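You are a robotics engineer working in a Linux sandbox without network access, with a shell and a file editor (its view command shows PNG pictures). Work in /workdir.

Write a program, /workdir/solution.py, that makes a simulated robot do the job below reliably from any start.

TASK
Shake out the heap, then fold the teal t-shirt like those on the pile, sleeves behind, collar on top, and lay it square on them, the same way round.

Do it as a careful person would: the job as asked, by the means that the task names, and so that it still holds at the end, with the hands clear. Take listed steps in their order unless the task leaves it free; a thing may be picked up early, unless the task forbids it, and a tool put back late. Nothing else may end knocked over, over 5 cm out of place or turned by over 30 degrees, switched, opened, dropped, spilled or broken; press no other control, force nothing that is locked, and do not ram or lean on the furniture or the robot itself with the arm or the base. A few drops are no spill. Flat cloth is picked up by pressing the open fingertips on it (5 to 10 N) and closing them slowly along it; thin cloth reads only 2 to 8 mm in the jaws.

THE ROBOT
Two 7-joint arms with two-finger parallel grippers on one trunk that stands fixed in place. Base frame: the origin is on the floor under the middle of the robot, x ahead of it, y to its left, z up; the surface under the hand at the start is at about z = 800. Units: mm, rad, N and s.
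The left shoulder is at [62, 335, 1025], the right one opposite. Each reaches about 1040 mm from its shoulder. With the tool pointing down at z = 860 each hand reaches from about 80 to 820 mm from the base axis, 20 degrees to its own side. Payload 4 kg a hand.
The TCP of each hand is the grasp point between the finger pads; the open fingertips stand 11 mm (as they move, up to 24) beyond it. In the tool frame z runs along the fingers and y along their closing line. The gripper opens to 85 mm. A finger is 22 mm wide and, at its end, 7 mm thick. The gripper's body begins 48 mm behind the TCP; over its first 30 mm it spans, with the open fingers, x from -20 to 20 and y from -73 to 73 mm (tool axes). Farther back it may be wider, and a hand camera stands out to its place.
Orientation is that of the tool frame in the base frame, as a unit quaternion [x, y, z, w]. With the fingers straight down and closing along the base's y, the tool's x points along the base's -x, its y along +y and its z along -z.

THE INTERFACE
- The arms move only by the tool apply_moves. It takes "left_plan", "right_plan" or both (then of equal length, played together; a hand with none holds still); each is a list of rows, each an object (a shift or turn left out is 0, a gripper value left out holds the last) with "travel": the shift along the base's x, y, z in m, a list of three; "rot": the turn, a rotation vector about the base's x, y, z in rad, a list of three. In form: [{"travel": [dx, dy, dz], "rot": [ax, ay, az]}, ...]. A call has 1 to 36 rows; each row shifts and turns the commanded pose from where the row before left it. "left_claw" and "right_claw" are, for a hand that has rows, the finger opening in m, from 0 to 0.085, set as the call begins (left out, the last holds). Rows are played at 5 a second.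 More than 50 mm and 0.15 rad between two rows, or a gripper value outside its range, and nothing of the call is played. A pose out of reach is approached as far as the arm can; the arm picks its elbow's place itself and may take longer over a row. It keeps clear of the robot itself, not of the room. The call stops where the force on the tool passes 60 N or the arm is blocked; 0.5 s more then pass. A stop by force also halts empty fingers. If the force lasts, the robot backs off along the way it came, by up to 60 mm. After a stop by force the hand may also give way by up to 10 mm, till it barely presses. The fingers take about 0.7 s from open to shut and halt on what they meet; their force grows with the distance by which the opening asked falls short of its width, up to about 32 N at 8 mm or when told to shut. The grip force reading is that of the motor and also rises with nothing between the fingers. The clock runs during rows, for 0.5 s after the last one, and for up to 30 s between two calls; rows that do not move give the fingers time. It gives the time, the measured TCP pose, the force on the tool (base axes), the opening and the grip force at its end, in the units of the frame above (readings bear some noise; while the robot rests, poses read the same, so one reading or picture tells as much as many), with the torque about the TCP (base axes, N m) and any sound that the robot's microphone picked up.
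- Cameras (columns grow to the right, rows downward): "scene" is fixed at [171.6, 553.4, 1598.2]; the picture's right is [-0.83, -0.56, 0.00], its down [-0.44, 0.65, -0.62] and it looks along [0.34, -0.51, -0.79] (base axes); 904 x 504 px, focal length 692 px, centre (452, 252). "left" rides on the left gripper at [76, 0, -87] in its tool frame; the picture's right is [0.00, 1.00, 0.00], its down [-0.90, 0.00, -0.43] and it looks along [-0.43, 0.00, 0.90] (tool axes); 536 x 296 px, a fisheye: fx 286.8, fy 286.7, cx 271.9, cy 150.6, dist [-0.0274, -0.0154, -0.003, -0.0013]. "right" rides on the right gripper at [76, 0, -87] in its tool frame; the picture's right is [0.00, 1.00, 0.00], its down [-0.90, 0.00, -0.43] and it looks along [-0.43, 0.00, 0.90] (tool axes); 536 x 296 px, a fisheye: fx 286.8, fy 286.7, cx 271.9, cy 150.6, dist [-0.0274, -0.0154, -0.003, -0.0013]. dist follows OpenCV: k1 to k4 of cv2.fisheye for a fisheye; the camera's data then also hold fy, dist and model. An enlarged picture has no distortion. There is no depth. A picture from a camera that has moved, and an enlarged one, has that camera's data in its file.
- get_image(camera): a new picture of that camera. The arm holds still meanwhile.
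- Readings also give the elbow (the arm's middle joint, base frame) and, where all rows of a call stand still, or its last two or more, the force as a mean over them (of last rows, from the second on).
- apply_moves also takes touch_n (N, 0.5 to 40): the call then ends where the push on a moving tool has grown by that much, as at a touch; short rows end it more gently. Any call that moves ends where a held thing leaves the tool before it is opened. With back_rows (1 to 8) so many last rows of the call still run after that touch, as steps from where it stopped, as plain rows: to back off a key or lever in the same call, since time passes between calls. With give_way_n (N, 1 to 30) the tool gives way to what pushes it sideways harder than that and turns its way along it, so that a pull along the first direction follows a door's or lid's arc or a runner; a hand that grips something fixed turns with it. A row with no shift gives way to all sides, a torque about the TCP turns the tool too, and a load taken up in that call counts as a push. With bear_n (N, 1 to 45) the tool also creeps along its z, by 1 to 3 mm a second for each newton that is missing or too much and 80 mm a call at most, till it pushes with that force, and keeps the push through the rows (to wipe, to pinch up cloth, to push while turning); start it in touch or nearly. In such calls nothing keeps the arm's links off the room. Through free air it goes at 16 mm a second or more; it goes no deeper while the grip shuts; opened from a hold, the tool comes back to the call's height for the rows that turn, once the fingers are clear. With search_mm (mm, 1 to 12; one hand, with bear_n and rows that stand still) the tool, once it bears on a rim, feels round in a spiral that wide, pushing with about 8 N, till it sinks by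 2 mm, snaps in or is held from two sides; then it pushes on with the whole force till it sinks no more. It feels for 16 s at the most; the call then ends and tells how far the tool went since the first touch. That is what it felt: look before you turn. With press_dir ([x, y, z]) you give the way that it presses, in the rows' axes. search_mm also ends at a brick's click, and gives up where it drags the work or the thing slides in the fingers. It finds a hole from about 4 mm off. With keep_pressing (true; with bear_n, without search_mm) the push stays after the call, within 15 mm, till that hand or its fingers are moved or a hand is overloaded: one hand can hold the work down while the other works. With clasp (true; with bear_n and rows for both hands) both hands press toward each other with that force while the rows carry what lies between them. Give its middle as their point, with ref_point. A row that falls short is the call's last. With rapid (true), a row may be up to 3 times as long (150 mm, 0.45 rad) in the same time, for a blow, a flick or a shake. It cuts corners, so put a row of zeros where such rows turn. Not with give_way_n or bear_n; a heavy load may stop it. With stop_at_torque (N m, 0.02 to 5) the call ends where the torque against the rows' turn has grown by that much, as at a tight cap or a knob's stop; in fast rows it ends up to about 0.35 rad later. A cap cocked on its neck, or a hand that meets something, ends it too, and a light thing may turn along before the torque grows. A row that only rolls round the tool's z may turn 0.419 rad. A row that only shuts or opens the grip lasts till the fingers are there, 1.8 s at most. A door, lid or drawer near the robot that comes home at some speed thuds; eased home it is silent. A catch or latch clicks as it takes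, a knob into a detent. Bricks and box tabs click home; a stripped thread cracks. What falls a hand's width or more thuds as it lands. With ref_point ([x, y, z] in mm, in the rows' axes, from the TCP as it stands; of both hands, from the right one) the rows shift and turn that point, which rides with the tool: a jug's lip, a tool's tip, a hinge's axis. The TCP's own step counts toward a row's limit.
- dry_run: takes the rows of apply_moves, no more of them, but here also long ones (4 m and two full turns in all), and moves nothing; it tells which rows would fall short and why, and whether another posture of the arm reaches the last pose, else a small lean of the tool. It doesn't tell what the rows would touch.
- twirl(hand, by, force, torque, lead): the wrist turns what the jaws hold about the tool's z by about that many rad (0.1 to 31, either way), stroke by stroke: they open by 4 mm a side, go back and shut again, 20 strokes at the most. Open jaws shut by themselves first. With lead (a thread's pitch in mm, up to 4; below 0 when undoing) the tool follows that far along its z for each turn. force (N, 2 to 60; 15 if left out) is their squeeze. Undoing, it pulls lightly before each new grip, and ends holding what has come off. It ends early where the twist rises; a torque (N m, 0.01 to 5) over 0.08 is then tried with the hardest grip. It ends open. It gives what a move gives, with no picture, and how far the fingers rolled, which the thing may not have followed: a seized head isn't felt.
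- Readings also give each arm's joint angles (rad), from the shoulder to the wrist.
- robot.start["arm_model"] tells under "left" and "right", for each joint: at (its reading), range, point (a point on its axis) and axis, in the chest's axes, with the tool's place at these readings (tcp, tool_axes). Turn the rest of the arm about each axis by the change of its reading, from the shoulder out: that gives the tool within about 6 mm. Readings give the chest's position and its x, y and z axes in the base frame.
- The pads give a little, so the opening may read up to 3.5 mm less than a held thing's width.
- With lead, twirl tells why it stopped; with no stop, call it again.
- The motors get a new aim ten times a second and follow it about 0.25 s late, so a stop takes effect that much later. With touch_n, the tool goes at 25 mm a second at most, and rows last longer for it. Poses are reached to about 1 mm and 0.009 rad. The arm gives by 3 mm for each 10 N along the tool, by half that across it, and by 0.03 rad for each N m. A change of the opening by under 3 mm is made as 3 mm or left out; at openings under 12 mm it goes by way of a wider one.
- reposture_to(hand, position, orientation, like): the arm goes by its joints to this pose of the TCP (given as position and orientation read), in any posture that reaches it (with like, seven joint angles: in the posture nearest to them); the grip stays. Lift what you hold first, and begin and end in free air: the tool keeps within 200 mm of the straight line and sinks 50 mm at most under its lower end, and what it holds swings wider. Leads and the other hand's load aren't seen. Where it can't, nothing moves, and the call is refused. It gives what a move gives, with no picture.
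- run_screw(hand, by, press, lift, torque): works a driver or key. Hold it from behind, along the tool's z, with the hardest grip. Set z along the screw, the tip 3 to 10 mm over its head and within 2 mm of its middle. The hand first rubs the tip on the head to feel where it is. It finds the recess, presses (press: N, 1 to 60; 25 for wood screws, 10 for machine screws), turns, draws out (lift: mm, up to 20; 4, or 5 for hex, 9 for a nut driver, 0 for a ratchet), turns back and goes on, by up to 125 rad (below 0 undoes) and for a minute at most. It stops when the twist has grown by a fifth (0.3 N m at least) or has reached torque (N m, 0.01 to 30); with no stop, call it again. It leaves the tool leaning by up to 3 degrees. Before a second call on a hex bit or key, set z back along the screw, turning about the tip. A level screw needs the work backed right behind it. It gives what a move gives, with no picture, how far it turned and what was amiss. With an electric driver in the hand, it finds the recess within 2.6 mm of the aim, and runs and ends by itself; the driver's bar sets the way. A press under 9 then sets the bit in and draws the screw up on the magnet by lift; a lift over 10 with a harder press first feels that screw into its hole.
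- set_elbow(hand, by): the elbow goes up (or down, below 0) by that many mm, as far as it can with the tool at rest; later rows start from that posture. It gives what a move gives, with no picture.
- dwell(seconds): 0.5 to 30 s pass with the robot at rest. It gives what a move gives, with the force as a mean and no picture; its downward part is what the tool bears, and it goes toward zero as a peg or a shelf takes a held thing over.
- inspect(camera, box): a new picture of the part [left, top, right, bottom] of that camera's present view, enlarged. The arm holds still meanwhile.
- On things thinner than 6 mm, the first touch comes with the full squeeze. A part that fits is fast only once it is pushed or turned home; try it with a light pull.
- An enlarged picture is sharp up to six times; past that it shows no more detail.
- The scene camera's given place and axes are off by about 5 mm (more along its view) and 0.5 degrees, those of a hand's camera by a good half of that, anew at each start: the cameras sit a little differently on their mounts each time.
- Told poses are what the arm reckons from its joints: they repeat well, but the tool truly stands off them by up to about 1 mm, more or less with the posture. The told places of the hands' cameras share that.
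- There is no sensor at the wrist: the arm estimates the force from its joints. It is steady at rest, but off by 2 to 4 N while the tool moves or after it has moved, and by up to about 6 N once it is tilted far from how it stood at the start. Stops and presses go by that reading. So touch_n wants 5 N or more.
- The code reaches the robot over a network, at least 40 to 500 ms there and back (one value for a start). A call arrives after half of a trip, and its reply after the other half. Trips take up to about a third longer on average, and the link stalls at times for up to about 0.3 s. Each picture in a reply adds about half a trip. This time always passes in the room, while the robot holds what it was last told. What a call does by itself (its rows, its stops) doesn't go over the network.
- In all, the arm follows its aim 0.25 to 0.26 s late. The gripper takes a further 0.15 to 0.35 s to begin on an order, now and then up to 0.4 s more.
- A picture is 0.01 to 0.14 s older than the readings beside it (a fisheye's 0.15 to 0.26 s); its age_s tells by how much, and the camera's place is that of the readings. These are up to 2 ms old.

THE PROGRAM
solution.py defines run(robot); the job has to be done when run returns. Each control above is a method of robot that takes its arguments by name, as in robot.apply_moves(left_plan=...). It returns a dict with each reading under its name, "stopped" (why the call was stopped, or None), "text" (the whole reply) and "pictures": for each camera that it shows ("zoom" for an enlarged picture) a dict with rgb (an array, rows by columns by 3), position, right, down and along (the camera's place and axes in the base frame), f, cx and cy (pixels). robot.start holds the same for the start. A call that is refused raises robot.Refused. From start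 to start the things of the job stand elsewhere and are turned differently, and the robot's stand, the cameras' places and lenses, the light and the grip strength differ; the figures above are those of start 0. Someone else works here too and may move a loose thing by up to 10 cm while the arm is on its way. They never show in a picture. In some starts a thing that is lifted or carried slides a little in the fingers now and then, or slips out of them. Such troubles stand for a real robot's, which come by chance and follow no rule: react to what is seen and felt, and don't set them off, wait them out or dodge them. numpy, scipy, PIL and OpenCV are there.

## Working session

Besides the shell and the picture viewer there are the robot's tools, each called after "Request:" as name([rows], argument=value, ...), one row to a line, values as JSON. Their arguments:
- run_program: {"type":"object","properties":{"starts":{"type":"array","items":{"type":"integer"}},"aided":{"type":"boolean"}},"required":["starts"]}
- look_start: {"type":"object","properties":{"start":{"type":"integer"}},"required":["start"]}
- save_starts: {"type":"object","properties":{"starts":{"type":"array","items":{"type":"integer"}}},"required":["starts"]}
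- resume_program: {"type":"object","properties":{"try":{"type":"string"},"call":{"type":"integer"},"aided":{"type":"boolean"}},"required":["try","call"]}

Start 0 reads:
time: 0.0
left_position: [456.0, 430.7, 1112.8]
left_orientation: [0.0, 1.0, 0.001, 0.0]
left_wrist_force: [0.0, 0.0, 0.0]
left_torque: [0.0, 0.0, 0.0]
left_opening: 85.2
left_finger_force: 0.1
left_joint angles: [0.349, 0.267, 0.819, 1.405, -0.192, 1.552, -2.688]
left_elbow: [171.0, 298.0, 1429.1]
right_position: [372.6, -50.1, 1042.2]
right_orientation: [-0.001, 1.0, -0.001, 0.0]
right_wrist_force: [0.0, 0.0, 0.0]
right_torque: [0.0, 0.0, 0.0]
right_opening: 85.2
right_finger_force: 0.0
right_joint angles: [0.607, 0.284, -0.161, 1.539, 0.047, 1.321, 2.368]
right_elbow: [160.0, -267.0, 1429.0]
chest position: [0.0, 0.1, 1024.8]
chest axes: [[1.0, 0.0004, 0.0], [-0.0004, 1.0, 0.0], [0.0, 0.0, 1.0]]
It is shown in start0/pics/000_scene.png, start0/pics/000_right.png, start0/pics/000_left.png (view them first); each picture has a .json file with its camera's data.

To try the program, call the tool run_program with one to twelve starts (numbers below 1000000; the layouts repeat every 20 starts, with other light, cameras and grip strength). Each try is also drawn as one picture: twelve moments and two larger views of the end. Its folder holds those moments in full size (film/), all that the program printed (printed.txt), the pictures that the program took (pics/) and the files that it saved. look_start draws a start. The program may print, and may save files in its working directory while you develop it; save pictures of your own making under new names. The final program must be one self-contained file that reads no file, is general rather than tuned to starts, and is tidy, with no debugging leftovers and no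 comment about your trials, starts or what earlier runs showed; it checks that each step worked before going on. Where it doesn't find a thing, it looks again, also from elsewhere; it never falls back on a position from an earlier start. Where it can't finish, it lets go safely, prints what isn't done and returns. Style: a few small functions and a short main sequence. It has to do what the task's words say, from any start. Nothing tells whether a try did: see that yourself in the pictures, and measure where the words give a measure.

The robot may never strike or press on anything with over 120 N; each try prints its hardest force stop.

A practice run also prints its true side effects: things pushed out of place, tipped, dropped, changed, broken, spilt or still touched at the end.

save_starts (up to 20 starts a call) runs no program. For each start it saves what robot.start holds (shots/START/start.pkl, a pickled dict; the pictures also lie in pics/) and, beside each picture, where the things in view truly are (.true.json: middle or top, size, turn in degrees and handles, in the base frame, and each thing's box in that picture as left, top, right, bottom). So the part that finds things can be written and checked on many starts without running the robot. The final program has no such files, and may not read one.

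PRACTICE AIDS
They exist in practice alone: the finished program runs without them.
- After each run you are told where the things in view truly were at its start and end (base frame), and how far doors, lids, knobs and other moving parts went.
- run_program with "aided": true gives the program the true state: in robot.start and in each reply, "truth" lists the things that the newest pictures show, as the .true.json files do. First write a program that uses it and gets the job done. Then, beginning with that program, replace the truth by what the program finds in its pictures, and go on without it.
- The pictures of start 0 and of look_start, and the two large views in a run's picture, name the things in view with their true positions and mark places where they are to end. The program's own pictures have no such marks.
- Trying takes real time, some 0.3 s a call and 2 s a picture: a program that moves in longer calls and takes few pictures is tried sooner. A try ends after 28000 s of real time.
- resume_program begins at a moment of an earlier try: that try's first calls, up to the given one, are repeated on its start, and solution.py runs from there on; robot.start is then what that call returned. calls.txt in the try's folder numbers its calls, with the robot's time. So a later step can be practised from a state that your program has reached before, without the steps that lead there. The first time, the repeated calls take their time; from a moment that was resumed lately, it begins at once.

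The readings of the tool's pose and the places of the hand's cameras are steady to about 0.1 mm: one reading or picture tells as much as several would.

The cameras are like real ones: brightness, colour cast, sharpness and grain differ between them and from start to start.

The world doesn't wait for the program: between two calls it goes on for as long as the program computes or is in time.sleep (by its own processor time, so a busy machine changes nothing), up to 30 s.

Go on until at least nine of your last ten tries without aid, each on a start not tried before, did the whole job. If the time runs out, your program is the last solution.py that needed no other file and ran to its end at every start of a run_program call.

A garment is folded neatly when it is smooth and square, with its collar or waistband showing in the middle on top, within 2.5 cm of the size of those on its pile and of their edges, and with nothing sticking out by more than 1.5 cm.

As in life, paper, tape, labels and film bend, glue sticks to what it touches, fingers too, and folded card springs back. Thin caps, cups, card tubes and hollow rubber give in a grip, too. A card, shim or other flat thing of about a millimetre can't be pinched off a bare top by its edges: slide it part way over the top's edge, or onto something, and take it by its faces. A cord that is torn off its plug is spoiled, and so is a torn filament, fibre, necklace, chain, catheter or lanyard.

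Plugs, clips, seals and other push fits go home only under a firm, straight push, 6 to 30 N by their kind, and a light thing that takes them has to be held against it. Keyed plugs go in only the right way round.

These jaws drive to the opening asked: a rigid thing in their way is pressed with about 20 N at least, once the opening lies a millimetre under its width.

```bash
cd /workdir; ls -laR . | head -50; cat start0/pics/*.json; nproc; free -g; python3 -V; python3 -c "import cv2, scipy, numpy; print(cv2.__version__, scipy.__version__, numpy.__version__)"
```

```text
.:
total 16
drwxr-xr-x  4 agent agent 4096 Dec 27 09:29 .
drwxr-xr-x 22 root  root  4096 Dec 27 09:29 ..
drwxr-xr-x  2 agent agent 4096 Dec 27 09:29 pics
drwxr-xr-x  3 agent agent 4096 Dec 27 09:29 start0

./pics:
total 8
drwxr-xr-x 2 agent agent 4096 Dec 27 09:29 .
drwxr-xr-x 4 agent agent 4096 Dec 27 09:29 ..

./start0:
total 12
drwxr-xr-x 3 agent agent 4096 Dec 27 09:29 .
drwxr-xr-x 4 agent agent 4096 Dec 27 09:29 ..
drwxr-xr-x 2 agent agent 4096 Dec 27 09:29 pics

./start0/pics:
total 1152
drwxr-xr-x 2 agent agent   4096 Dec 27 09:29 .
drwxr-xr-x 3 agent agent   4096 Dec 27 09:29 ..
-rw-r--r-- 1 agent agent    272 Jan  1  1970 000_left.json
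-rw-r--r-- 1 agent agent 221118 Jan  1  1970 000_left.png
-rw-r--r-- 1 agent agent    270 Jan  1  1970 000_right.json
-rw-r--r-- 1 agent agent 244768 Jan  1  1970 000_right.png
-rw-r--r-- 1 agent agent    197 Jan  1  1970 000_scene.json
-rw-r--r-- 1 agent agent 691920 Jan  1  1970 000_scene.png
{"position": [379.6, 430.1, 1199.5], "right": [-0.0009, 1.0, 0.0021], "down": [0.9018, -0.0001, 0.4322], "along": [0.4322, 0.0023, -0.9018], "f": 286.8, "cx": 271.9, "cy": 150.6, "fy": 286.7, "dist": [-0.0274, -0.0154, -0.003, -0.0013], "model": "fisheye", "age_s": 0.206}{"position": [297.0, -50.0, 1129.0], "right": [-0.0014, 1.0, -0.0006], "down": [0.9019, 0.0014, 0.432], "along": [0.432, 0.0001, -0.9019], "f": 286.8, "cx": 271.9, "cy": 150.6, "fy": 286.7, "dist": [-0.0274, -0.0154, -0.003, -0.0013], "model": "fisheye", "age_s": 0.187}{"position": [171.6, 553.4, 1598.2], "right": [-0.8306, -0.5568, 0.0], "down": [-0.4385, 0.6542, -0.6162], "along": [0.3431, -0.5118, -0.7876], "f": 692.4, "cx": 452.0, "cy": 252.0, "age_s": 0.091}2
               total        used        free      shared  buff/cache   available
Mem:               3           0           3           0           0           3
Swap:              0           0           0
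Python 3.13.15
4.12.0 1.16.1 2.3.5
```

View /workdir/start0/pics/000_scene.png

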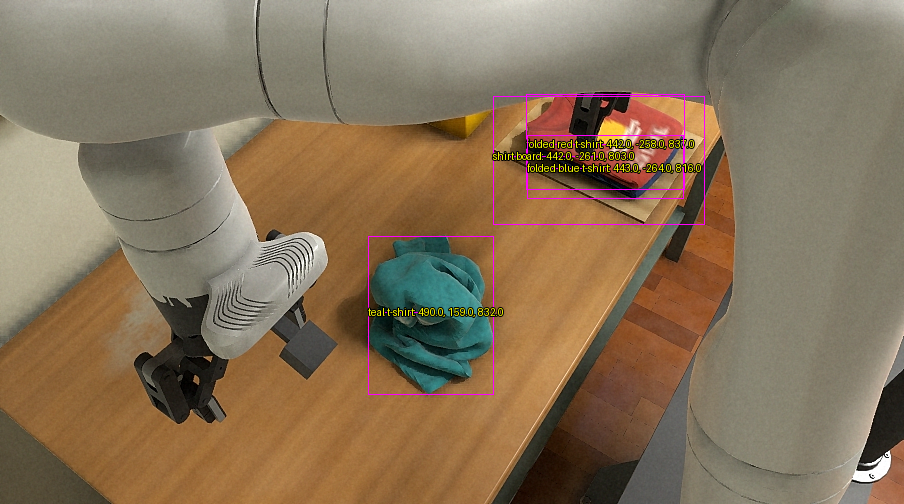

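View /workdir/start0/pics/000_right.png

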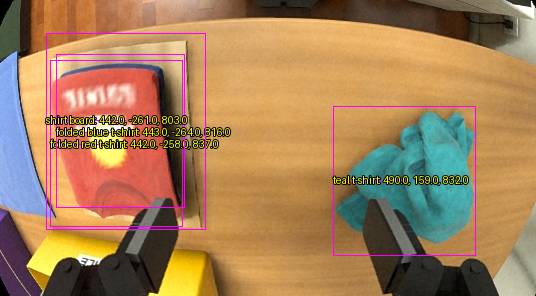

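View /workdir/start0/pics/000_left.png

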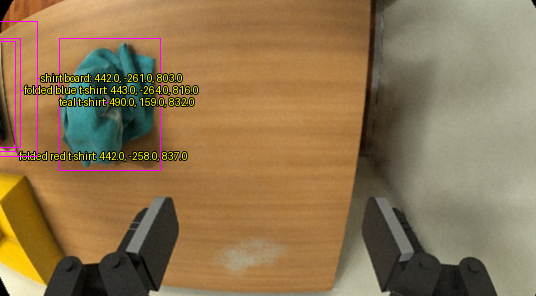

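Request:
save_starts(starts=[0,1,2,3,4,5,6,7,8,9,10,11,12,13,14,15,16,17,18,19])

```text
shots/0: start.pkl, pics/000_scene.true.json, pics/000_right.true.json, pics/000_left.true.json
shots/1: start.pkl, pics/000_scene.true.json, pics/000_right.true.json, pics/000_left.true.json
shots/2: start.pkl, pics/000_scene.true.json, pics/000_right.true.json, pics/000_left.true.json
shots/3: start.pkl, pics/000_scene.true.json, pics/000_right.true.json, pics/000_left.true.json
shots/4: start.pkl, pics/000_scene.true.json, pics/000_right.true.json, pics/000_left.true.json
shots/5: start.pkl, pics/000_scene.true.json, pics/000_right.true.json, pics/000_left.true.json
shots/6: start.pkl, pics/000_scene.true.json, pics/000_right.true.json, pics/000_left.true.json
shots/7: start.pkl, pics/000_scene.true.json, pics/000_right.true.json, pics/000_left.true.json
shots/8: start.pkl, pics/000_scene.true.json, pics/000_right.true.json, pics/000_left.true.json
shots/9: start.pkl, pics/000_scene.true.json, pics/000_right.true.json, pics/000_left.true.json
shots/10: start.pkl, pics/000_scene.true.json, pics/000_right.true.json, pics/000_left.true.json
shots/11: start.pkl, pics/000_scene.true.json, pics/000_right.true.json, pics/000_left.true.json
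shots/12: start.pkl, pics/000_scene.true.json, pics/000_right.true.json, pics/000_left.true.json
shots/13: start.pkl, pics/000_scene.true.json, pics/000_right.true.json, pics/000_left.true.json
shots/14: start.pkl, pics/000_scene.true.json, pics/000_right.true.json, pics/000_left.true.json
shots/15: start.pkl, pics/000_scene.true.json, pics/000_right.true.json, pics/000_left.true.json
shots/16: start.pkl, pics/000_scene.true.json, pics/000_right.true.json, pics/000_left.true.json
shots/17: start.pkl, pics/000_scene.true.json, pics/000_right.true.json, pics/000_left.true.json
shots/18: start.pkl, pics/000_scene.true.json, pics/000_right.true.json, pics/000_left.true.json
shots/19: start.pkl, pics/000_scene.true.json, pics/000_right.true.json, pics/000_left.true.json
```

```bash
cd /workdir; cat shots/0/pics/000_scene.true.json; echo; cat shots/0/pics/000_right.true.json; echo; python3 -c "
import pickle
d=pickle.load(open('shots/0/start.pkl','rb'))
for k,v in d.items():
    if k=='pictures':
        for c,p in v.items(): print(c,{kk:(vv.shape if kk=='rgb' else vv) for kk,vv in p.items()})
    else: print(k,':',v)
"
python3 - <<'E'
import cv2,numpy as np
for cam,sz in (('scene',(452,252)),('right',(452,250)),('left',(452,250))):
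    ims=[cv2.resize(cv2.imread(f'shots/{i}/pics/000_{cam}.png'),sz,interpolation=cv2.INTER_AREA) for i in range(20)]
    for i,m in enumerate(ims): cv2.putText(m,str(i),(5,20),0,0.7,(0,0,255),2)
    cv2.imwrite(f'pics/all_{cam}.png',np.vstack([np.hstack(ims[r*4:r*4+4]) for r in range(5)]))
E
```

```text
{"time_s": 0.0, "things": [{"name": "teal t-shirt", "centre": [490.0, 159.0, 832.0], "corners": [[389.0, 210.0, 804.0], [538.0, 42.0, 808.0], [589.0, 115.0, 802.0], [419.0, 259.0, 804.0]], "top_z": 911.0, "own_corners": [[411.0, 155.0, 801.0], [483.0, 163.0, 801.0], [539.0, 61.0, 801.0], [435.0, 236.0, 801.0]], "lies_open": 0.21, "neck": [574.0, 137.0, 805.0], "box": [368, 236, 493, 394]}, {"name": "folded red t-shirt", "centre": [442.0, -258.0, 837.0], "size": [189.0, 229.0, 21.0], "yaw": -91.0, "tilt": 0, "foot_top_z": [827.0, 848.0], "box": [526, 94, 684, 189]}, {"name": "folded blue t-shirt", "centre": [443.0, -264.0, 816.0], "size": [189.0, 229.0, 21.0], "yaw": -92.0, "tilt": 0, "foot_top_z": [804.0, 828.0], "box": [527, 135, 683, 198]}, {"name": "shirt board", "centre": [442.0, -261.0, 803.0], "size": [220.0, 270.0, 6.0], "yaw": -92.0, "tilt": 0, "foot_top_z": [800.0, 806.0], "box": [493, 96, 704, 224]}]}
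{"time_s": 0.0, "things": [{"name": "teal t-shirt", "centre": [490.0, 159.0, 832.0], "corners": [[389.0, 210.0, 804.0], [538.0, 42.0, 808.0], [589.0, 115.0, 802.0], [419.0, 259.0, 804.0]], "top_z": 911.0, "own_corners": [[411.0, 155.0, 801.0], [483.0, 163.0, 801.0], [539.0, 61.0, 801.0], [435.0, 236.0, 801.0]], "lies_open": 0.21, "neck": [574.0, 137.0, 805.0], "box": [333, 106, 475, 255]}, {"name": "folded red t-shirt", "centre": [442.0, -258.0, 837.0], "size": [189.0, 229.0, 21.0], "yaw": -91.0, "tilt": 0, "foot_top_z": [827.0, 848.0], "box": [50, 60, 182, 226]}, {"name": "folded blue t-shirt", "centre": [443.0, -264.0, 816.0], "size": [189.0, 229.0, 21.0], "yaw": -92.0, "tilt": 0, "foot_top_z": [804.0, 828.0], "box": [56, 54, 184, 207]}, {"name": "shirt board", "centre": [442.0, -261.0, 803.0], "size": [220.0, 270.0, 6.0], "yaw": -92.0, "tilt": 0, "foot_top_z": [800.0, 806.0], "box": [46, 33, 205, 229]}]}
stopped : None
text : time: 0.0
left_position: [456.0, 430.7, 1112.8]
left_orientation: [0.0, 1.0, 0.001, 0.0]
left_wrist_force: [0.0, 0.0, 0.0]
left_torque: [0.0, 0.0, 0.0]
left_opening: 85.2
left_finger_force: 0.1
left_joint angles: [0.349, 0.267, 0.819, 1.405, -0.192, 1.552, -2.688]
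left_elbow: [171.0, 298.0, 1429.1]
right_position: [372.6, -50.1, 1042.2]
right_orientation: [-0.001, 1.0, -0.001, 0.0]
right_wrist_force: [0.0, 0.0, 0.0]
right_torque: [0.0, 0.0, 0.0]
right_opening: 85.2
right_finger_force: 0.0
right_joint angles: [0.607, 0.284, -0.161, 1.539, 0.047, 1.321, 2.368]
right_elbow: [160.0, -267.0, 1429.0]
chest position: [0.0, 0.1, 1024.8]
chest axes: [[1.0, 0.0004, 0.0], [-0.0004, 1.0, 0.0], [0.0, 0.0, 1.0]]
time : 0.0
left_position : [456.0, 430.7, 1112.8]
left_orientation : [0.0, 1.0, 0.001, 0.0]
left_wrist_force : [0.0, 0.0, 0.0]
left_torque : [0.0, 0.0, 0.0]
left_opening : 85.2
left_finger_force : 0.1
left_joint angles : [0.349, 0.267, 0.819, 1.405, -0.192, 1.552, -2.688]
left_elbow : [171.0, 298.0, 1429.1]
right_position : [372.6, -50.1, 1042.2]
right_orientation : [-0.001, 1.0, -0.001, 0.0]
right_wrist_force : [0.0, 0.0, 0.0]
right_torque : [0.0, 0.0, 0.0]
right_opening : 85.2
right_finger_force : 0.0
right_joint angles : [0.607, 0.284, -0.161, 1.539, 0.047, 1.321, 2.368]
right_elbow : [160.0, -267.0, 1429.0]
chest position : [0.0, 0.1, 1024.8]
chest axes : [[1.0, 0.0004, 0.0], [-0.0004, 1.0, 0.0], [0.0, 0.0, 1.0]]
scene {'position': array([ 171.6,  553.4, 1598.2]), 'right': array([-0.8306, -0.5568,  0.    ]), 'down': array([-0.4385,  0.6542, -0.6162]), 'along': array([ 0.3431, -0.5118, -0.7876]), 'f': 692.4, 'cx': 452.0, 'cy': 252.0, 'age_s': 0.091, 'rgb': (504, 904, 3)}
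right {'position': array([ 297.,  -50., 1129.]), 'right': array([-1.4e-03,  1.0e+00, -6.0e-04]), 'down': array([0.9019, 0.0014, 0.432 ]), 'along': array([ 4.320e-01,  1.000e-04, -9.019e-01]), 'f': 286.8, 'cx': 271.9, 'cy': 150.6, 'fy': 286.7, 'dist': array([-0.0274, -0.0154, -0.003 , -0.0013]), 'model': 'fisheye', 'age_s': 0.187, 'rgb': (296, 536, 3)}
left {'position': array([ 379.6,  430.1, 1199.5]), 'right': array([-9.0e-04,  1.0e+00,  2.1e-03]), 'down': array([ 9.018e-01, -1.000e-04,  4.322e-01]), 'along': array([ 0.4322,  0.0023, -0.9018]), 'f': 286.8, 'cx': 271.9, 'cy': 150.6, 'fy': 286.7, 'dist': array([-0.0274, -0.0154, -0.003 , -0.0013]), 'model': 'fisheye', 'age_s': 0.206, 'rgb': (296, 536, 3)}
arm_model : {'left': {'at': [0.34941, 0.26669, 0.81873, 1.40534, -0.19199, 1.55073, -2.68693], 'range': [[-3.05433, 3.05433], [-2.19911, 2.19911], [-3.05433, 3.05433], [0.03491, 2.53073], [-3.05433, 3.05433], [-2.04204, 2.04204], [-3.05433, 3.05433]], 'point': [[60.0, 330.0, -128.4], [61.8, 335.0, 0.0], [116.1, 322.1, 202.9], [170.9, 297.4, 404.7], [360.9, 383.4, 399.6], [456.1, 429.8, 397.6], [456.2, 430.0, 230.1]], 'axis': [[0.0, 0.0, -1.0], [0.3423, 0.9396, 0.0], [0.2476, -0.0902, 0.9647], [-0.428, 0.883, 0.1925], [0.8981, 0.4394, -0.0186], [-0.4394, 0.8983, 0.0018], [0.0005, 0.0022, -1.0]], 'slides': [False, False, False, False, False, False, False], 'tcp': [456.3, 430.3, 88.1], 'tool_axes': [[-1.0, -0.0003, -0.0005], [-0.0003, 1.0, 0.0022], [0.0005, 0.0022, -1.0]]}, 'right': {'at': [0.6079, 0.28501, -0.16074, 1.53903, 0.0473, 1.32191, 2.36806], 'range': [[-3.05433, 3.05433], [-2.19911, 2.19911], [-3.05433, 3.05433], [0.03491, 2.53073], [-3.05433, 3.05433], [-2.04204, 2.04204], [-3.05433, 3.05433]], 'point': [[60.0, -330.0, -128.4], [63.1, -334.4, 0.0], [115.3, -305.9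, 201.9], [159.4, -267.5, 404.1], [299.5, -121.7, 352.9], [372.8, -49.8, 326.7], [372.7, -49.9, 159.3]], 'axis': [[0.0, 0.0, 1.0], [-0.5712, 0.8208, 0.0], [-0.2308, -0.1606, -0.9596], [-0.6899, 0.7225, 0.045], [-0.6931, -0.6772, 0.247], [-0.699, 0.7151, -0.0008], [-0.0001, 0.001, 1.0]], 'slides': [False, False, False, False, False, False, False], 'tcp': [372.7, -50.0, 17.2], 'tool_axes': [[-1.0, -0.0005, -0.0001], [-0.0005, 1.0, -0.001], [0.0001, -0.001, -1.0]]}}
```

View /workdir/pics/all_scene.png

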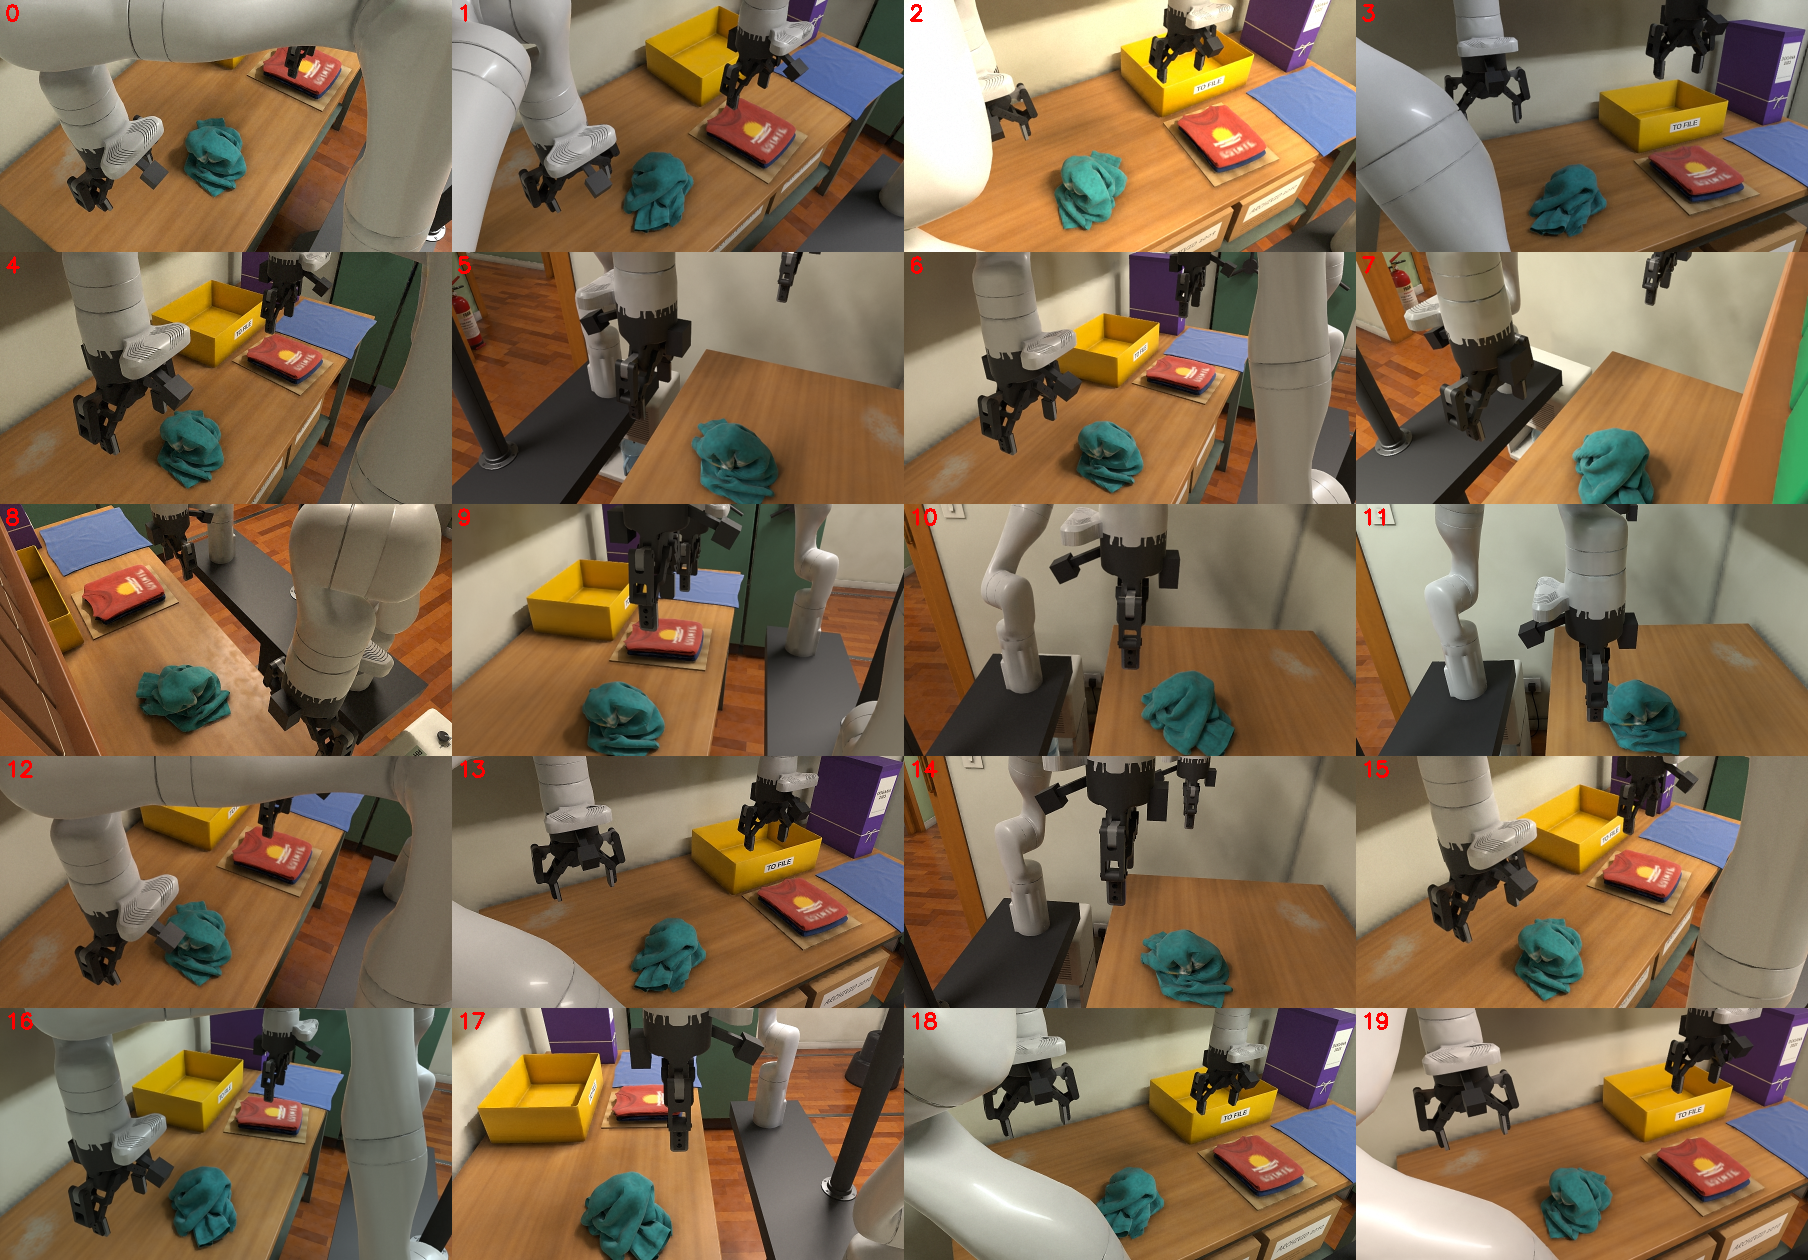

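View /workdir/pics/all_right.png

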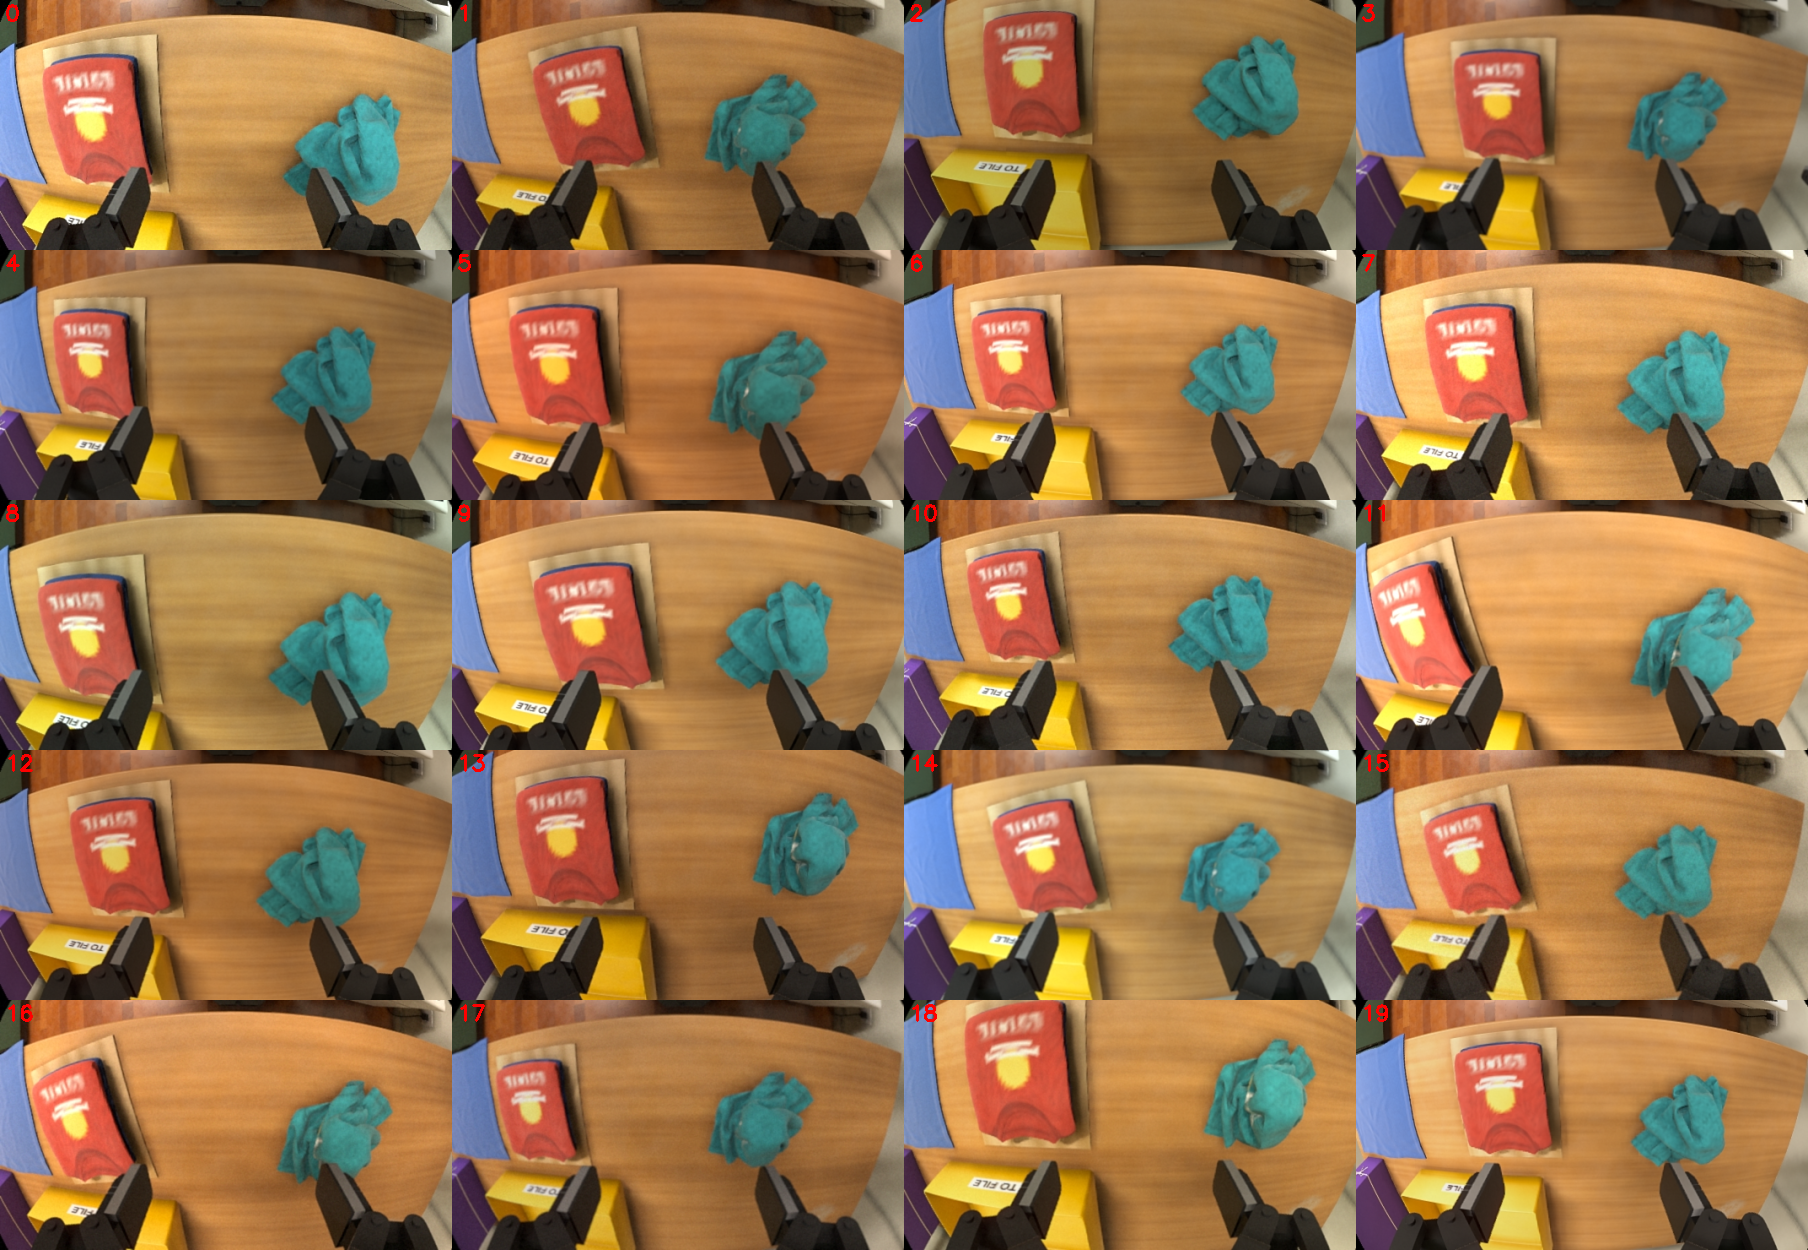

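```bash
cd /workdir; python3 - <<'E'
import json,pickle,numpy as np
for i in range(20):
    d=pickle.load(open(f'shots/{i}/start.pkl','rb'))
    t={x['name']:x for x in json.load(open(f'shots/{i}/pics/000_right.true.json'))['things']}
    s=t['teal t-shirt']
    print(i,s['centre'],s['top_z'],s['lies_open'],np.array(s['own_corners']).astype(int).tolist(),s['neck'])
    print('    ',[(k[:10],v['centre'],v['size'],v['yaw']) for k,v in t.items() if k!='teal t-shirt'])
    print('    ',d['left_position'],d['right_position'],d['chest position'],d['pictures']['scene']['position'],d['pictures']['scene']['f'],d['pictures']['left']['f'],d['pictures']['left']['rgb'].shape, d['left_joint angles'], d['right_joint angles'])
E
```

```text
0 [490.0, 159.0, 832.0] 911.0 0.21 [[411, 155, 801], [483, 163, 801], [539, 61, 801], [435, 236, 801]] [574.0, 137.0, 805.0]
     [('folded red', [442.0, -258.0, 837.0], [189.0, 229.0, 21.0], -91.0), ('folded blu', [443.0, -264.0, 816.0], [189.0, 229.0, 21.0], -92.0), ('shirt boar', [442.0, -261.0, 803.0], [220.0, 270.0, 6.0], -92.0)]
     [456.0, 430.7, 1112.8] [372.6, -50.1, 1042.2] [0.0, 0.1, 1024.8] [ 171.6  553.4 1598.2] 692.4 286.8 (296, 536, 3) [0.349, 0.267, 0.819, 1.405, -0.192, 1.552, -2.688] [0.607, 0.284, -0.161, 1.539, 0.047, 1.321, 2.368]
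1 [484.0, 141.0, 832.0] 911.0 0.2 [[563, 146, 801], [491, 137, 801], [435, 239, 801], [539, 64, 801]] [400.0, 163.0, 805.0]
     [('folded red', [455.0, -168.0, 837.0], [189.0, 229.0, 21.0], -83.0), ('folded blu', [459.0, -168.0, 816.0], [189.0, 229.0, 21.0], -84.0), ('shirt boar', [455.0, -171.0, 803.0], [220.0, 270.0, 6.0], -83.0)]
     [422.9, 342.1, 1085.2] [375.9, -10.4, 1110.2] [0.0, 0.1, 1024.8] [  85.4  430.5 1543.7] 692.4 286.8 (296, 536, 3) [2.079, -0.702, 1.302, 1.627, 0.679, 1.698, 2.389] [0.792, 0.326, 0.007, 1.257, -0.002, 1.559, 2.356]
2 [490.0, 159.0, 832.0] 911.0 0.21 [[411, 155, 801], [483, 163, 801], [539, 61, 801], [435, 236, 801]] [574.0, 137.0, 805.0]
     [('folded red', [468.0, -242.0, 837.0], [189.0, 229.0, 21.0], -93.0), ('folded blu', [469.0, -249.0, 816.0], [189.0, 229.0, 21.0], -94.0), ('shirt boar', [468.0, -245.0, 803.0], [220.0, 270.0, 6.0], -94.0)]
     [436.1, 324.6, 1120.9] [455.7, -64.6, 1119.3] [0.1, -0.1, 1024.8] [ -20.2  326.1 1535.8] 692.4 286.8 (296, 536, 3) [-0.576, 0.211, -0.745, 1.44, 0.141, 1.545, 2.981] [0.419, 0.414, -0.29, 1.117, 0.115, 1.625, 2.461]
3 [484.0, 141.0, 832.0] 911.0 0.2 [[563, 145, 801], [491, 137, 801], [435, 239, 801], [539, 64, 801]] [400.0, 163.0, 805.0]
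     [('folded red', [458.0, -216.0, 837.0], [189.0, 229.0, 21.0], -93.0), ('folded blu', [459.0, -223.0, 816.0], [189.0, 229.0, 21.0], -94.0), ('shirt boar', [458.0, -218.0, 803.0], [220.0, 270.0, 6.0], -93.0)]
     [446.8, 309.7, 1081.2] [372.3, -53.8, 1152.7] [-0.0, -0.2, 1024.8] [-159.5  396.5 1346.6] 692.4 286.8 (296, 536, 3) [-0.843, 0.539, -1.466, 1.513, 0.536, 1.566, 2.531] [0.719, 0.25, -0.003, 1.229, 0.002, 1.663, 2.419]
4 [490.0, 159.0, 832.0] 911.0 0.21 [[411, 155, 801], [483, 163, 801], [539, 61, 801], [435, 236, 801]] [574.0, 137.0, 805.0]
     [('folded red', [461.0, -307.0, 837.0], [189.0, 229.0, 21.0], -96.0), ('folded blu', [462.0, -317.0, 816.0], [189.0, 229.0, 21.0], -97.0), ('shirt boar', [461.0, -310.0, 803.0], [220.0, 270.0, 6.0], -97.0)]
     [382.4, 386.2, 1151.1] [374.0, -40.9, 1119.7] [-0.2, -0.2, 1024.8] [  99.7  593.1 1503.1] 692.4 286.8 (296, 536, 3) [0.096, 0.024, 0.283, 1.497, -0.007, 1.62, -2.955] [0.717, 0.271, -0.033, 1.304, 0.009, 1.567, 2.393]
5 [484.0, 141.0, 832.0] 911.0 0.2 [[563, 146, 801], [491, 137, 801], [435, 239, 801], [539, 64, 801]] [400.0, 163.0, 805.0]
     [('folded red', [450.0, -218.0, 837.0], [189.0, 229.0, 21.0], -92.0), ('folded blu', [451.0, -225.0, 816.0], [189.0, 229.0, 21.0], -93.0), ('shirt boar', [450.0, -221.0, 803.0], [220.0, 270.0, 6.0], -93.0)]
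     [508.5, 390.8, 1109.1] [375.5, -9.5, 1082.4] [0.1, 0.1, 1024.7] [ 560.3 -363.  1407.5] 692.4 286.8 (296, 536, 3) [0.459, 0.424, 0.974, 1.272, -0.349, 1.616, -2.688] [0.799, 0.33, 0.014, 1.339, -0.005, 1.473, 2.358]
6 [490.0, 159.0, 832.0] 911.0 0.21 [[411, 155, 801], [483, 163, 801], [539, 61, 801], [435, 236, 801]] [574.0, 137.0, 805.0]
     [('folded red', [465.0, -302.0, 837.0], [189.0, 229.0, 21.0], -92.0), ('folded blu', [466.0, -309.0, 816.0], [189.0, 229.0, 21.0], -93.0), ('shirt boar', [465.0, -305.0, 803.0], [220.0, 270.0, 6.0], -93.0)]
     [458.6, 427.6, 1092.0] [371.9, -56.9, 1155.9] [-0.0, -0.1, 1024.9] [ 128.   733.9 1424.3] 692.4 286.8 (296, 536, 3) [0.525, 0.339, 1.098, 1.466, -0.3, 1.52, -2.574] [0.721, 0.244, 0.007, 1.223, -0.002, 1.674, 2.428]
7 [490.0, 159.0, 832.0] 911.0 0.21 [[411, 155, 801], [483, 163, 801], [539, 61, 801], [435, 236, 801]] [574.0, 137.0, 805.0]
     [('folded red', [456.0, -209.0, 837.0], [189.0, 229.0, 21.0], -90.0), ('folded blu', [458.0, -215.0, 816.0], [189.0, 229.0, 21.0], -92.0), ('shirt boar', [456.0, -212.0, 803.0], [220.0, 270.0, 6.0], -91.0)]
     [441.3, 445.5, 1097.7] [375.6, -15.1, 1096.5] [0.0, 0.0, 1024.5] [ 644.3 -255.7 1452. ] 692.4 286.8 (296, 536, 3) [0.51, 0.302, 1.112, 1.487, -0.271, 1.518, -2.546] [0.771, 0.321, -0.014, 1.309, 0.003, 1.515, 2.354]
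8 [490.0, 159.0, 832.0] 911.0 0.21 [[411, 155, 801], [483, 163, 801], [539, 61, 801], [435, 236, 801]] [574.0, 137.0, 805.0]
     [('folded red', [471.0, -251.0, 837.0], [189.0, 229.0, 21.0], -90.0), ('folded blu', [473.0, -257.0, 816.0], [189.0, 229.0, 21.0], -92.0), ('shirt boar', [472.0, -254.0, 803.0], [220.0, 270.0, 6.0], -91.0)]
     [433.2, 453.9, 1080.6] [376.3, -21.5, 1042.8] [-0.0, 0.1, 1024.7] [ 637.5  582.5 1544.5] 692.4 286.8 (296, 536, 3) [0.461, 0.274, 1.038, 1.55, -0.234, 1.452, -2.559] [0.742, 0.328, -0.038, 1.471, 0.012, 1.34, 2.358]
9 [490.0, 159.0, 832.0] 911.0 0.21 [[411, 155, 801], [483, 163, 801], [539, 61, 801], [435, 236, 801]] [574.0, 137.0, 805.0]
     [('folded red', [475.0, -166.0, 837.0], [189.0, 229.0, 21.0], -86.0), ('folded blu', [479.0, -169.0, 816.0], [189.0, 229.0, 21.0], -88.0), ('shirt boar', [475.0, -169.0, 803.0], [220.0, 270.0, 6.0], -87.0)]
     [359.7, 285.9, 1170.4] [375.7, -17.2, 1085.7] [0.1, 0.1, 1024.7] [ 253.1  680.8 1375.9] 692.4 286.8 (296, 536, 3) [0.178, -0.023, 0.035, 1.485, 0.0, 1.681, 3.0] [0.785, 0.318, 0.012, 1.347, -0.003, 1.478, 2.367]
10 [490.0, 159.0, 832.0] 911.0 0.21 [[411, 155, 801], [483, 163, 801], [539, 61, 801], [435, 236, 801]] [574.0, 137.0, 805.0]
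     [('folded red', [450.0, -262.0, 837.0], [189.0, 229.0, 21.0], -88.0), ('folded blu', [454.0, -265.0, 816.0], [189.0, 229.0, 21.0], -89.0), ('shirt boar', [450.0, -264.0, 803.0], [220.0, 270.0, 6.0], -88.0)]
     [410.2, 356.8, 1149.2] [375.1, -27.2, 1133.3] [-0.0, 0.1, 1024.8] [ 391.2 -414.4 1378.7] 692.4 286.8 (296, 536, 3) [-1.038, 0.607, -1.798, 1.408, 0.613, 1.831, 2.515] [0.756, 0.297, -0.009, 1.225, 0.003, 1.62, 2.377]
11 [484.0, 141.0, 832.0] 911.0 0.2 [[563, 146, 801], [491, 137, 801], [435, 239, 801], [539, 64, 801]] [400.0, 163.0, 805.0]
     [('folded red', [455.0, -318.0, 837.0], [189.0, 229.0, 21.0], -81.0), ('folded blu', [459.0, -316.0, 816.0], [189.0, 229.0, 21.0], -82.0), ('shirt boar', [456.0, -320.0, 803.0], [220.0, 270.0, 6.0], -82.0)]
     [451.0, 435.7, 1089.6] [374.3, -37.1, 1042.2] [-0.0, 0.1, 1024.8] [ 345.2 -413.9 1367.8] 692.4 286.8 (296, 536, 3) [0.517, 0.323, 1.1, 1.489, -0.288, 1.504, -2.562] [0.663, 0.305, -0.115, 1.51, 0.037, 1.33, 2.36]
12 [490.0, 159.0, 832.0] 911.0 0.21 [[411, 155, 801], [483, 163, 801], [539, 61, 801], [435, 236, 801]] [574.0, 137.0, 805.0]
     [('folded red', [449.0, -212.0, 837.0], [189.0, 229.0, 21.0], -88.0), ('folded blu', [453.0, -216.0, 816.0], [189.0, 229.0, 21.0], -89.0), ('shirt boar', [450.0, -215.0, 803.0], [220.0, 270.0, 6.0], -89.0)]
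     [441.6, 376.2, 1108.4] [376.2, -9.1, 1118.8] [0.1, -0.0, 1024.6] [ 190.3  541.3 1551. ] 692.4 286.8 (296, 536, 3) [0.714, 0.244, 1.094, 1.497, -0.216, 1.532, -2.765] [0.784, 0.33, -0.009, 1.223, 0.002, 1.588, 2.349]
13 [484.0, 141.0, 832.0] 911.0 0.2 [[563, 145, 801], [491, 137, 801], [435, 239, 801], [539, 64, 801]] [400.0, 163.0, 805.0]
     [('folded red', [481.0, -282.0, 837.0], [189.0, 229.0, 21.0], -90.0), ('folded blu', [483.0, -287.0, 816.0], [189.0, 229.0, 21.0], -91.0), ('shirt boar', [481.0, -285.0, 803.0], [220.0, 270.0, 6.0], -90.0)]
     [436.1, 324.4, 1110.5] [450.8, -89.2, 1092.6] [0.1, -0.1, 1024.9] [ -81.7  405.  1446.5] 692.4 286.8 (296, 536, 3) [2.14, -0.604, 1.415, 1.517, 0.6, 1.703, 2.477] [0.342, 0.374, -0.321, 1.265, 0.115, 1.52, 2.492]
14 [484.0, 141.0, 832.0] 911.0 0.2 [[563, 145, 801], [491, 137, 801], [435, 239, 801], [539, 64, 801]] [400.0, 163.0, 805.0]
     [('folded red', [460.0, -229.0, 837.0], [189.0, 229.0, 21.0], -81.0), ('folded blu', [465.0, -227.0, 816.0], [189.0, 229.0, 21.0], -83.0), ('shirt boar', [461.0, -231.0, 803.0], [220.0, 270.0, 6.0], -82.0)]
     [480.9, 402.5, 1064.6] [371.8, -55.0, 1148.3] [-0.1, -0.0, 1024.7] [ 421.4 -438.7 1372.4] 692.4 286.8 (296, 536, 3) [0.534, 0.391, 1.045, 1.487, -0.337, 1.457, -2.623] [0.738, 0.244, 0.028, 1.246, -0.009, 1.649, 2.429]
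15 [490.0, 159.0, 832.0] 911.0 0.21 [[411, 155, 801], [483, 163, 801], [539, 61, 801], [435, 236, 801]] [574.0, 137.0, 805.0]
     [('folded red', [462.0, -246.0, 837.0], [189.0, 229.0, 21.0], -81.0), ('folded blu', [466.0, -244.0, 816.0], [189.0, 229.0, 21.0], -83.0), ('shirt boar', [463.0, -248.0, 803.0], [220.0, 270.0, 6.0], -82.0)]
     [420.7, 342.8, 1131.4] [375.5, -19.3, 1146.2] [0.1, -0.1, 1024.7] [  95.6  553.5 1482.9] 692.4 286.8 (296, 536, 3) [1.066, 0.274, 1.468, 1.494, -0.271, 1.618, -2.754] [0.771, 0.314, -0.005, 1.157, 0.0, 1.669, 2.365]
16 [484.0, 141.0, 832.0] 911.0 0.2 [[563, 145, 801], [491, 137, 801], [435, 239, 801], [539, 64, 801]] [400.0, 163.0, 805.0]
     [('folded red', [459.0, -310.0, 837.0], [189.0, 229.0, 21.0], -80.0), ('folded blu', [463.0, -308.0, 816.0], [189.0, 229.0, 21.0], -81.0), ('shirt boar', [459.0, -312.0, 803.0], [220.0, 270.0, 6.0], -80.0)]
     [478.4, 405.6, 1068.8] [373.9, -40.9, 1077.4] [-0.0, -0.1, 1024.8] [ 181.1  683.8 1467.2] 692.4 286.8 (296, 536, 3) [0.635, 0.471, 1.29, 1.485, -0.452, 1.52, -2.496] [0.611, 0.284, -0.178, 1.426, 0.051, 1.435, 2.353]
17 [484.0, 141.0, 832.0] 911.0 0.2 [[563, 145, 801], [491, 137, 801], [435, 239, 801], [539, 64, 801]] [400.0, 163.0, 805.0]
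     [('folded red', [460.0, -321.0, 837.0], [189.0, 229.0, 21.0], -90.0)]
     [372.0, 269.4, 1146.7] [376.1, -16.3, 1143.0] [-0.1, 0.1, 1024.7] [ 380.3  653.5 1403. ] 692.4 286.8 (296, 536, 3) [1.915, -0.311, 1.339, 1.555, 0.3, 1.656, 2.581] [0.775, 0.319, -0.005, 1.161, 0.002, 1.662, 2.361]
18 [484.0, 141.0, 832.0] 911.0 0.2 [[563, 146, 801], [491, 137, 801], [435, 239, 801], [539, 64, 801]] [400.0, 163.0, 805.0]
     [('folded red', [450.0, -255.0, 837.0], [189.0, 229.0, 21.0], -90.0), ('folded blu', [452.0, -260.0, 816.0], [189.0, 229.0, 21.0], -92.0), ('shirt boar', [450.0, -257.0, 803.0], [220.0, 270.0, 6.0], -91.0)]
     [417.7, 347.9, 1160.9] [453.7, -75.7, 1066.1] [0.1, -0.0, 1025.0] [ -90.   422.4 1477.5] 692.4 286.8 (296, 536, 3) [1.974, -0.365, 1.573, 1.405, 0.37, 1.723, 2.8] [0.356, 0.405, -0.335, 1.307, 0.131, 1.45, 2.459]
19 [490.0, 159.0, 832.0] 911.0 0.21 [[411, 155, 801], [483, 163, 801], [539, 61, 801], [435, 236, 801]] [574.0, 137.0, 805.0]
     [('folded red', [443.0, -211.0, 837.0], [189.0, 229.0, 21.0], -89.0), ('folded blu', [445.0, -215.0, 816.0], [189.0, 229.0, 21.0], -90.0), ('shirt boar', [443.0, -213.0, 803.0], [220.0, 270.0, 6.0], -90.0)]
     [395.3, 373.3, 1155.8] [371.3, -58.3, 1156.8] [-0.1, -0.1, 1024.7] [ -92.1  421.3 1475.6] 692.4 286.8 (296, 536, 3) [1.805, -0.431, 1.37, 1.477, 0.429, 1.738, 2.763] [0.759, 0.241, 0.065, 1.227, -0.016, 1.676, 2.443]
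```

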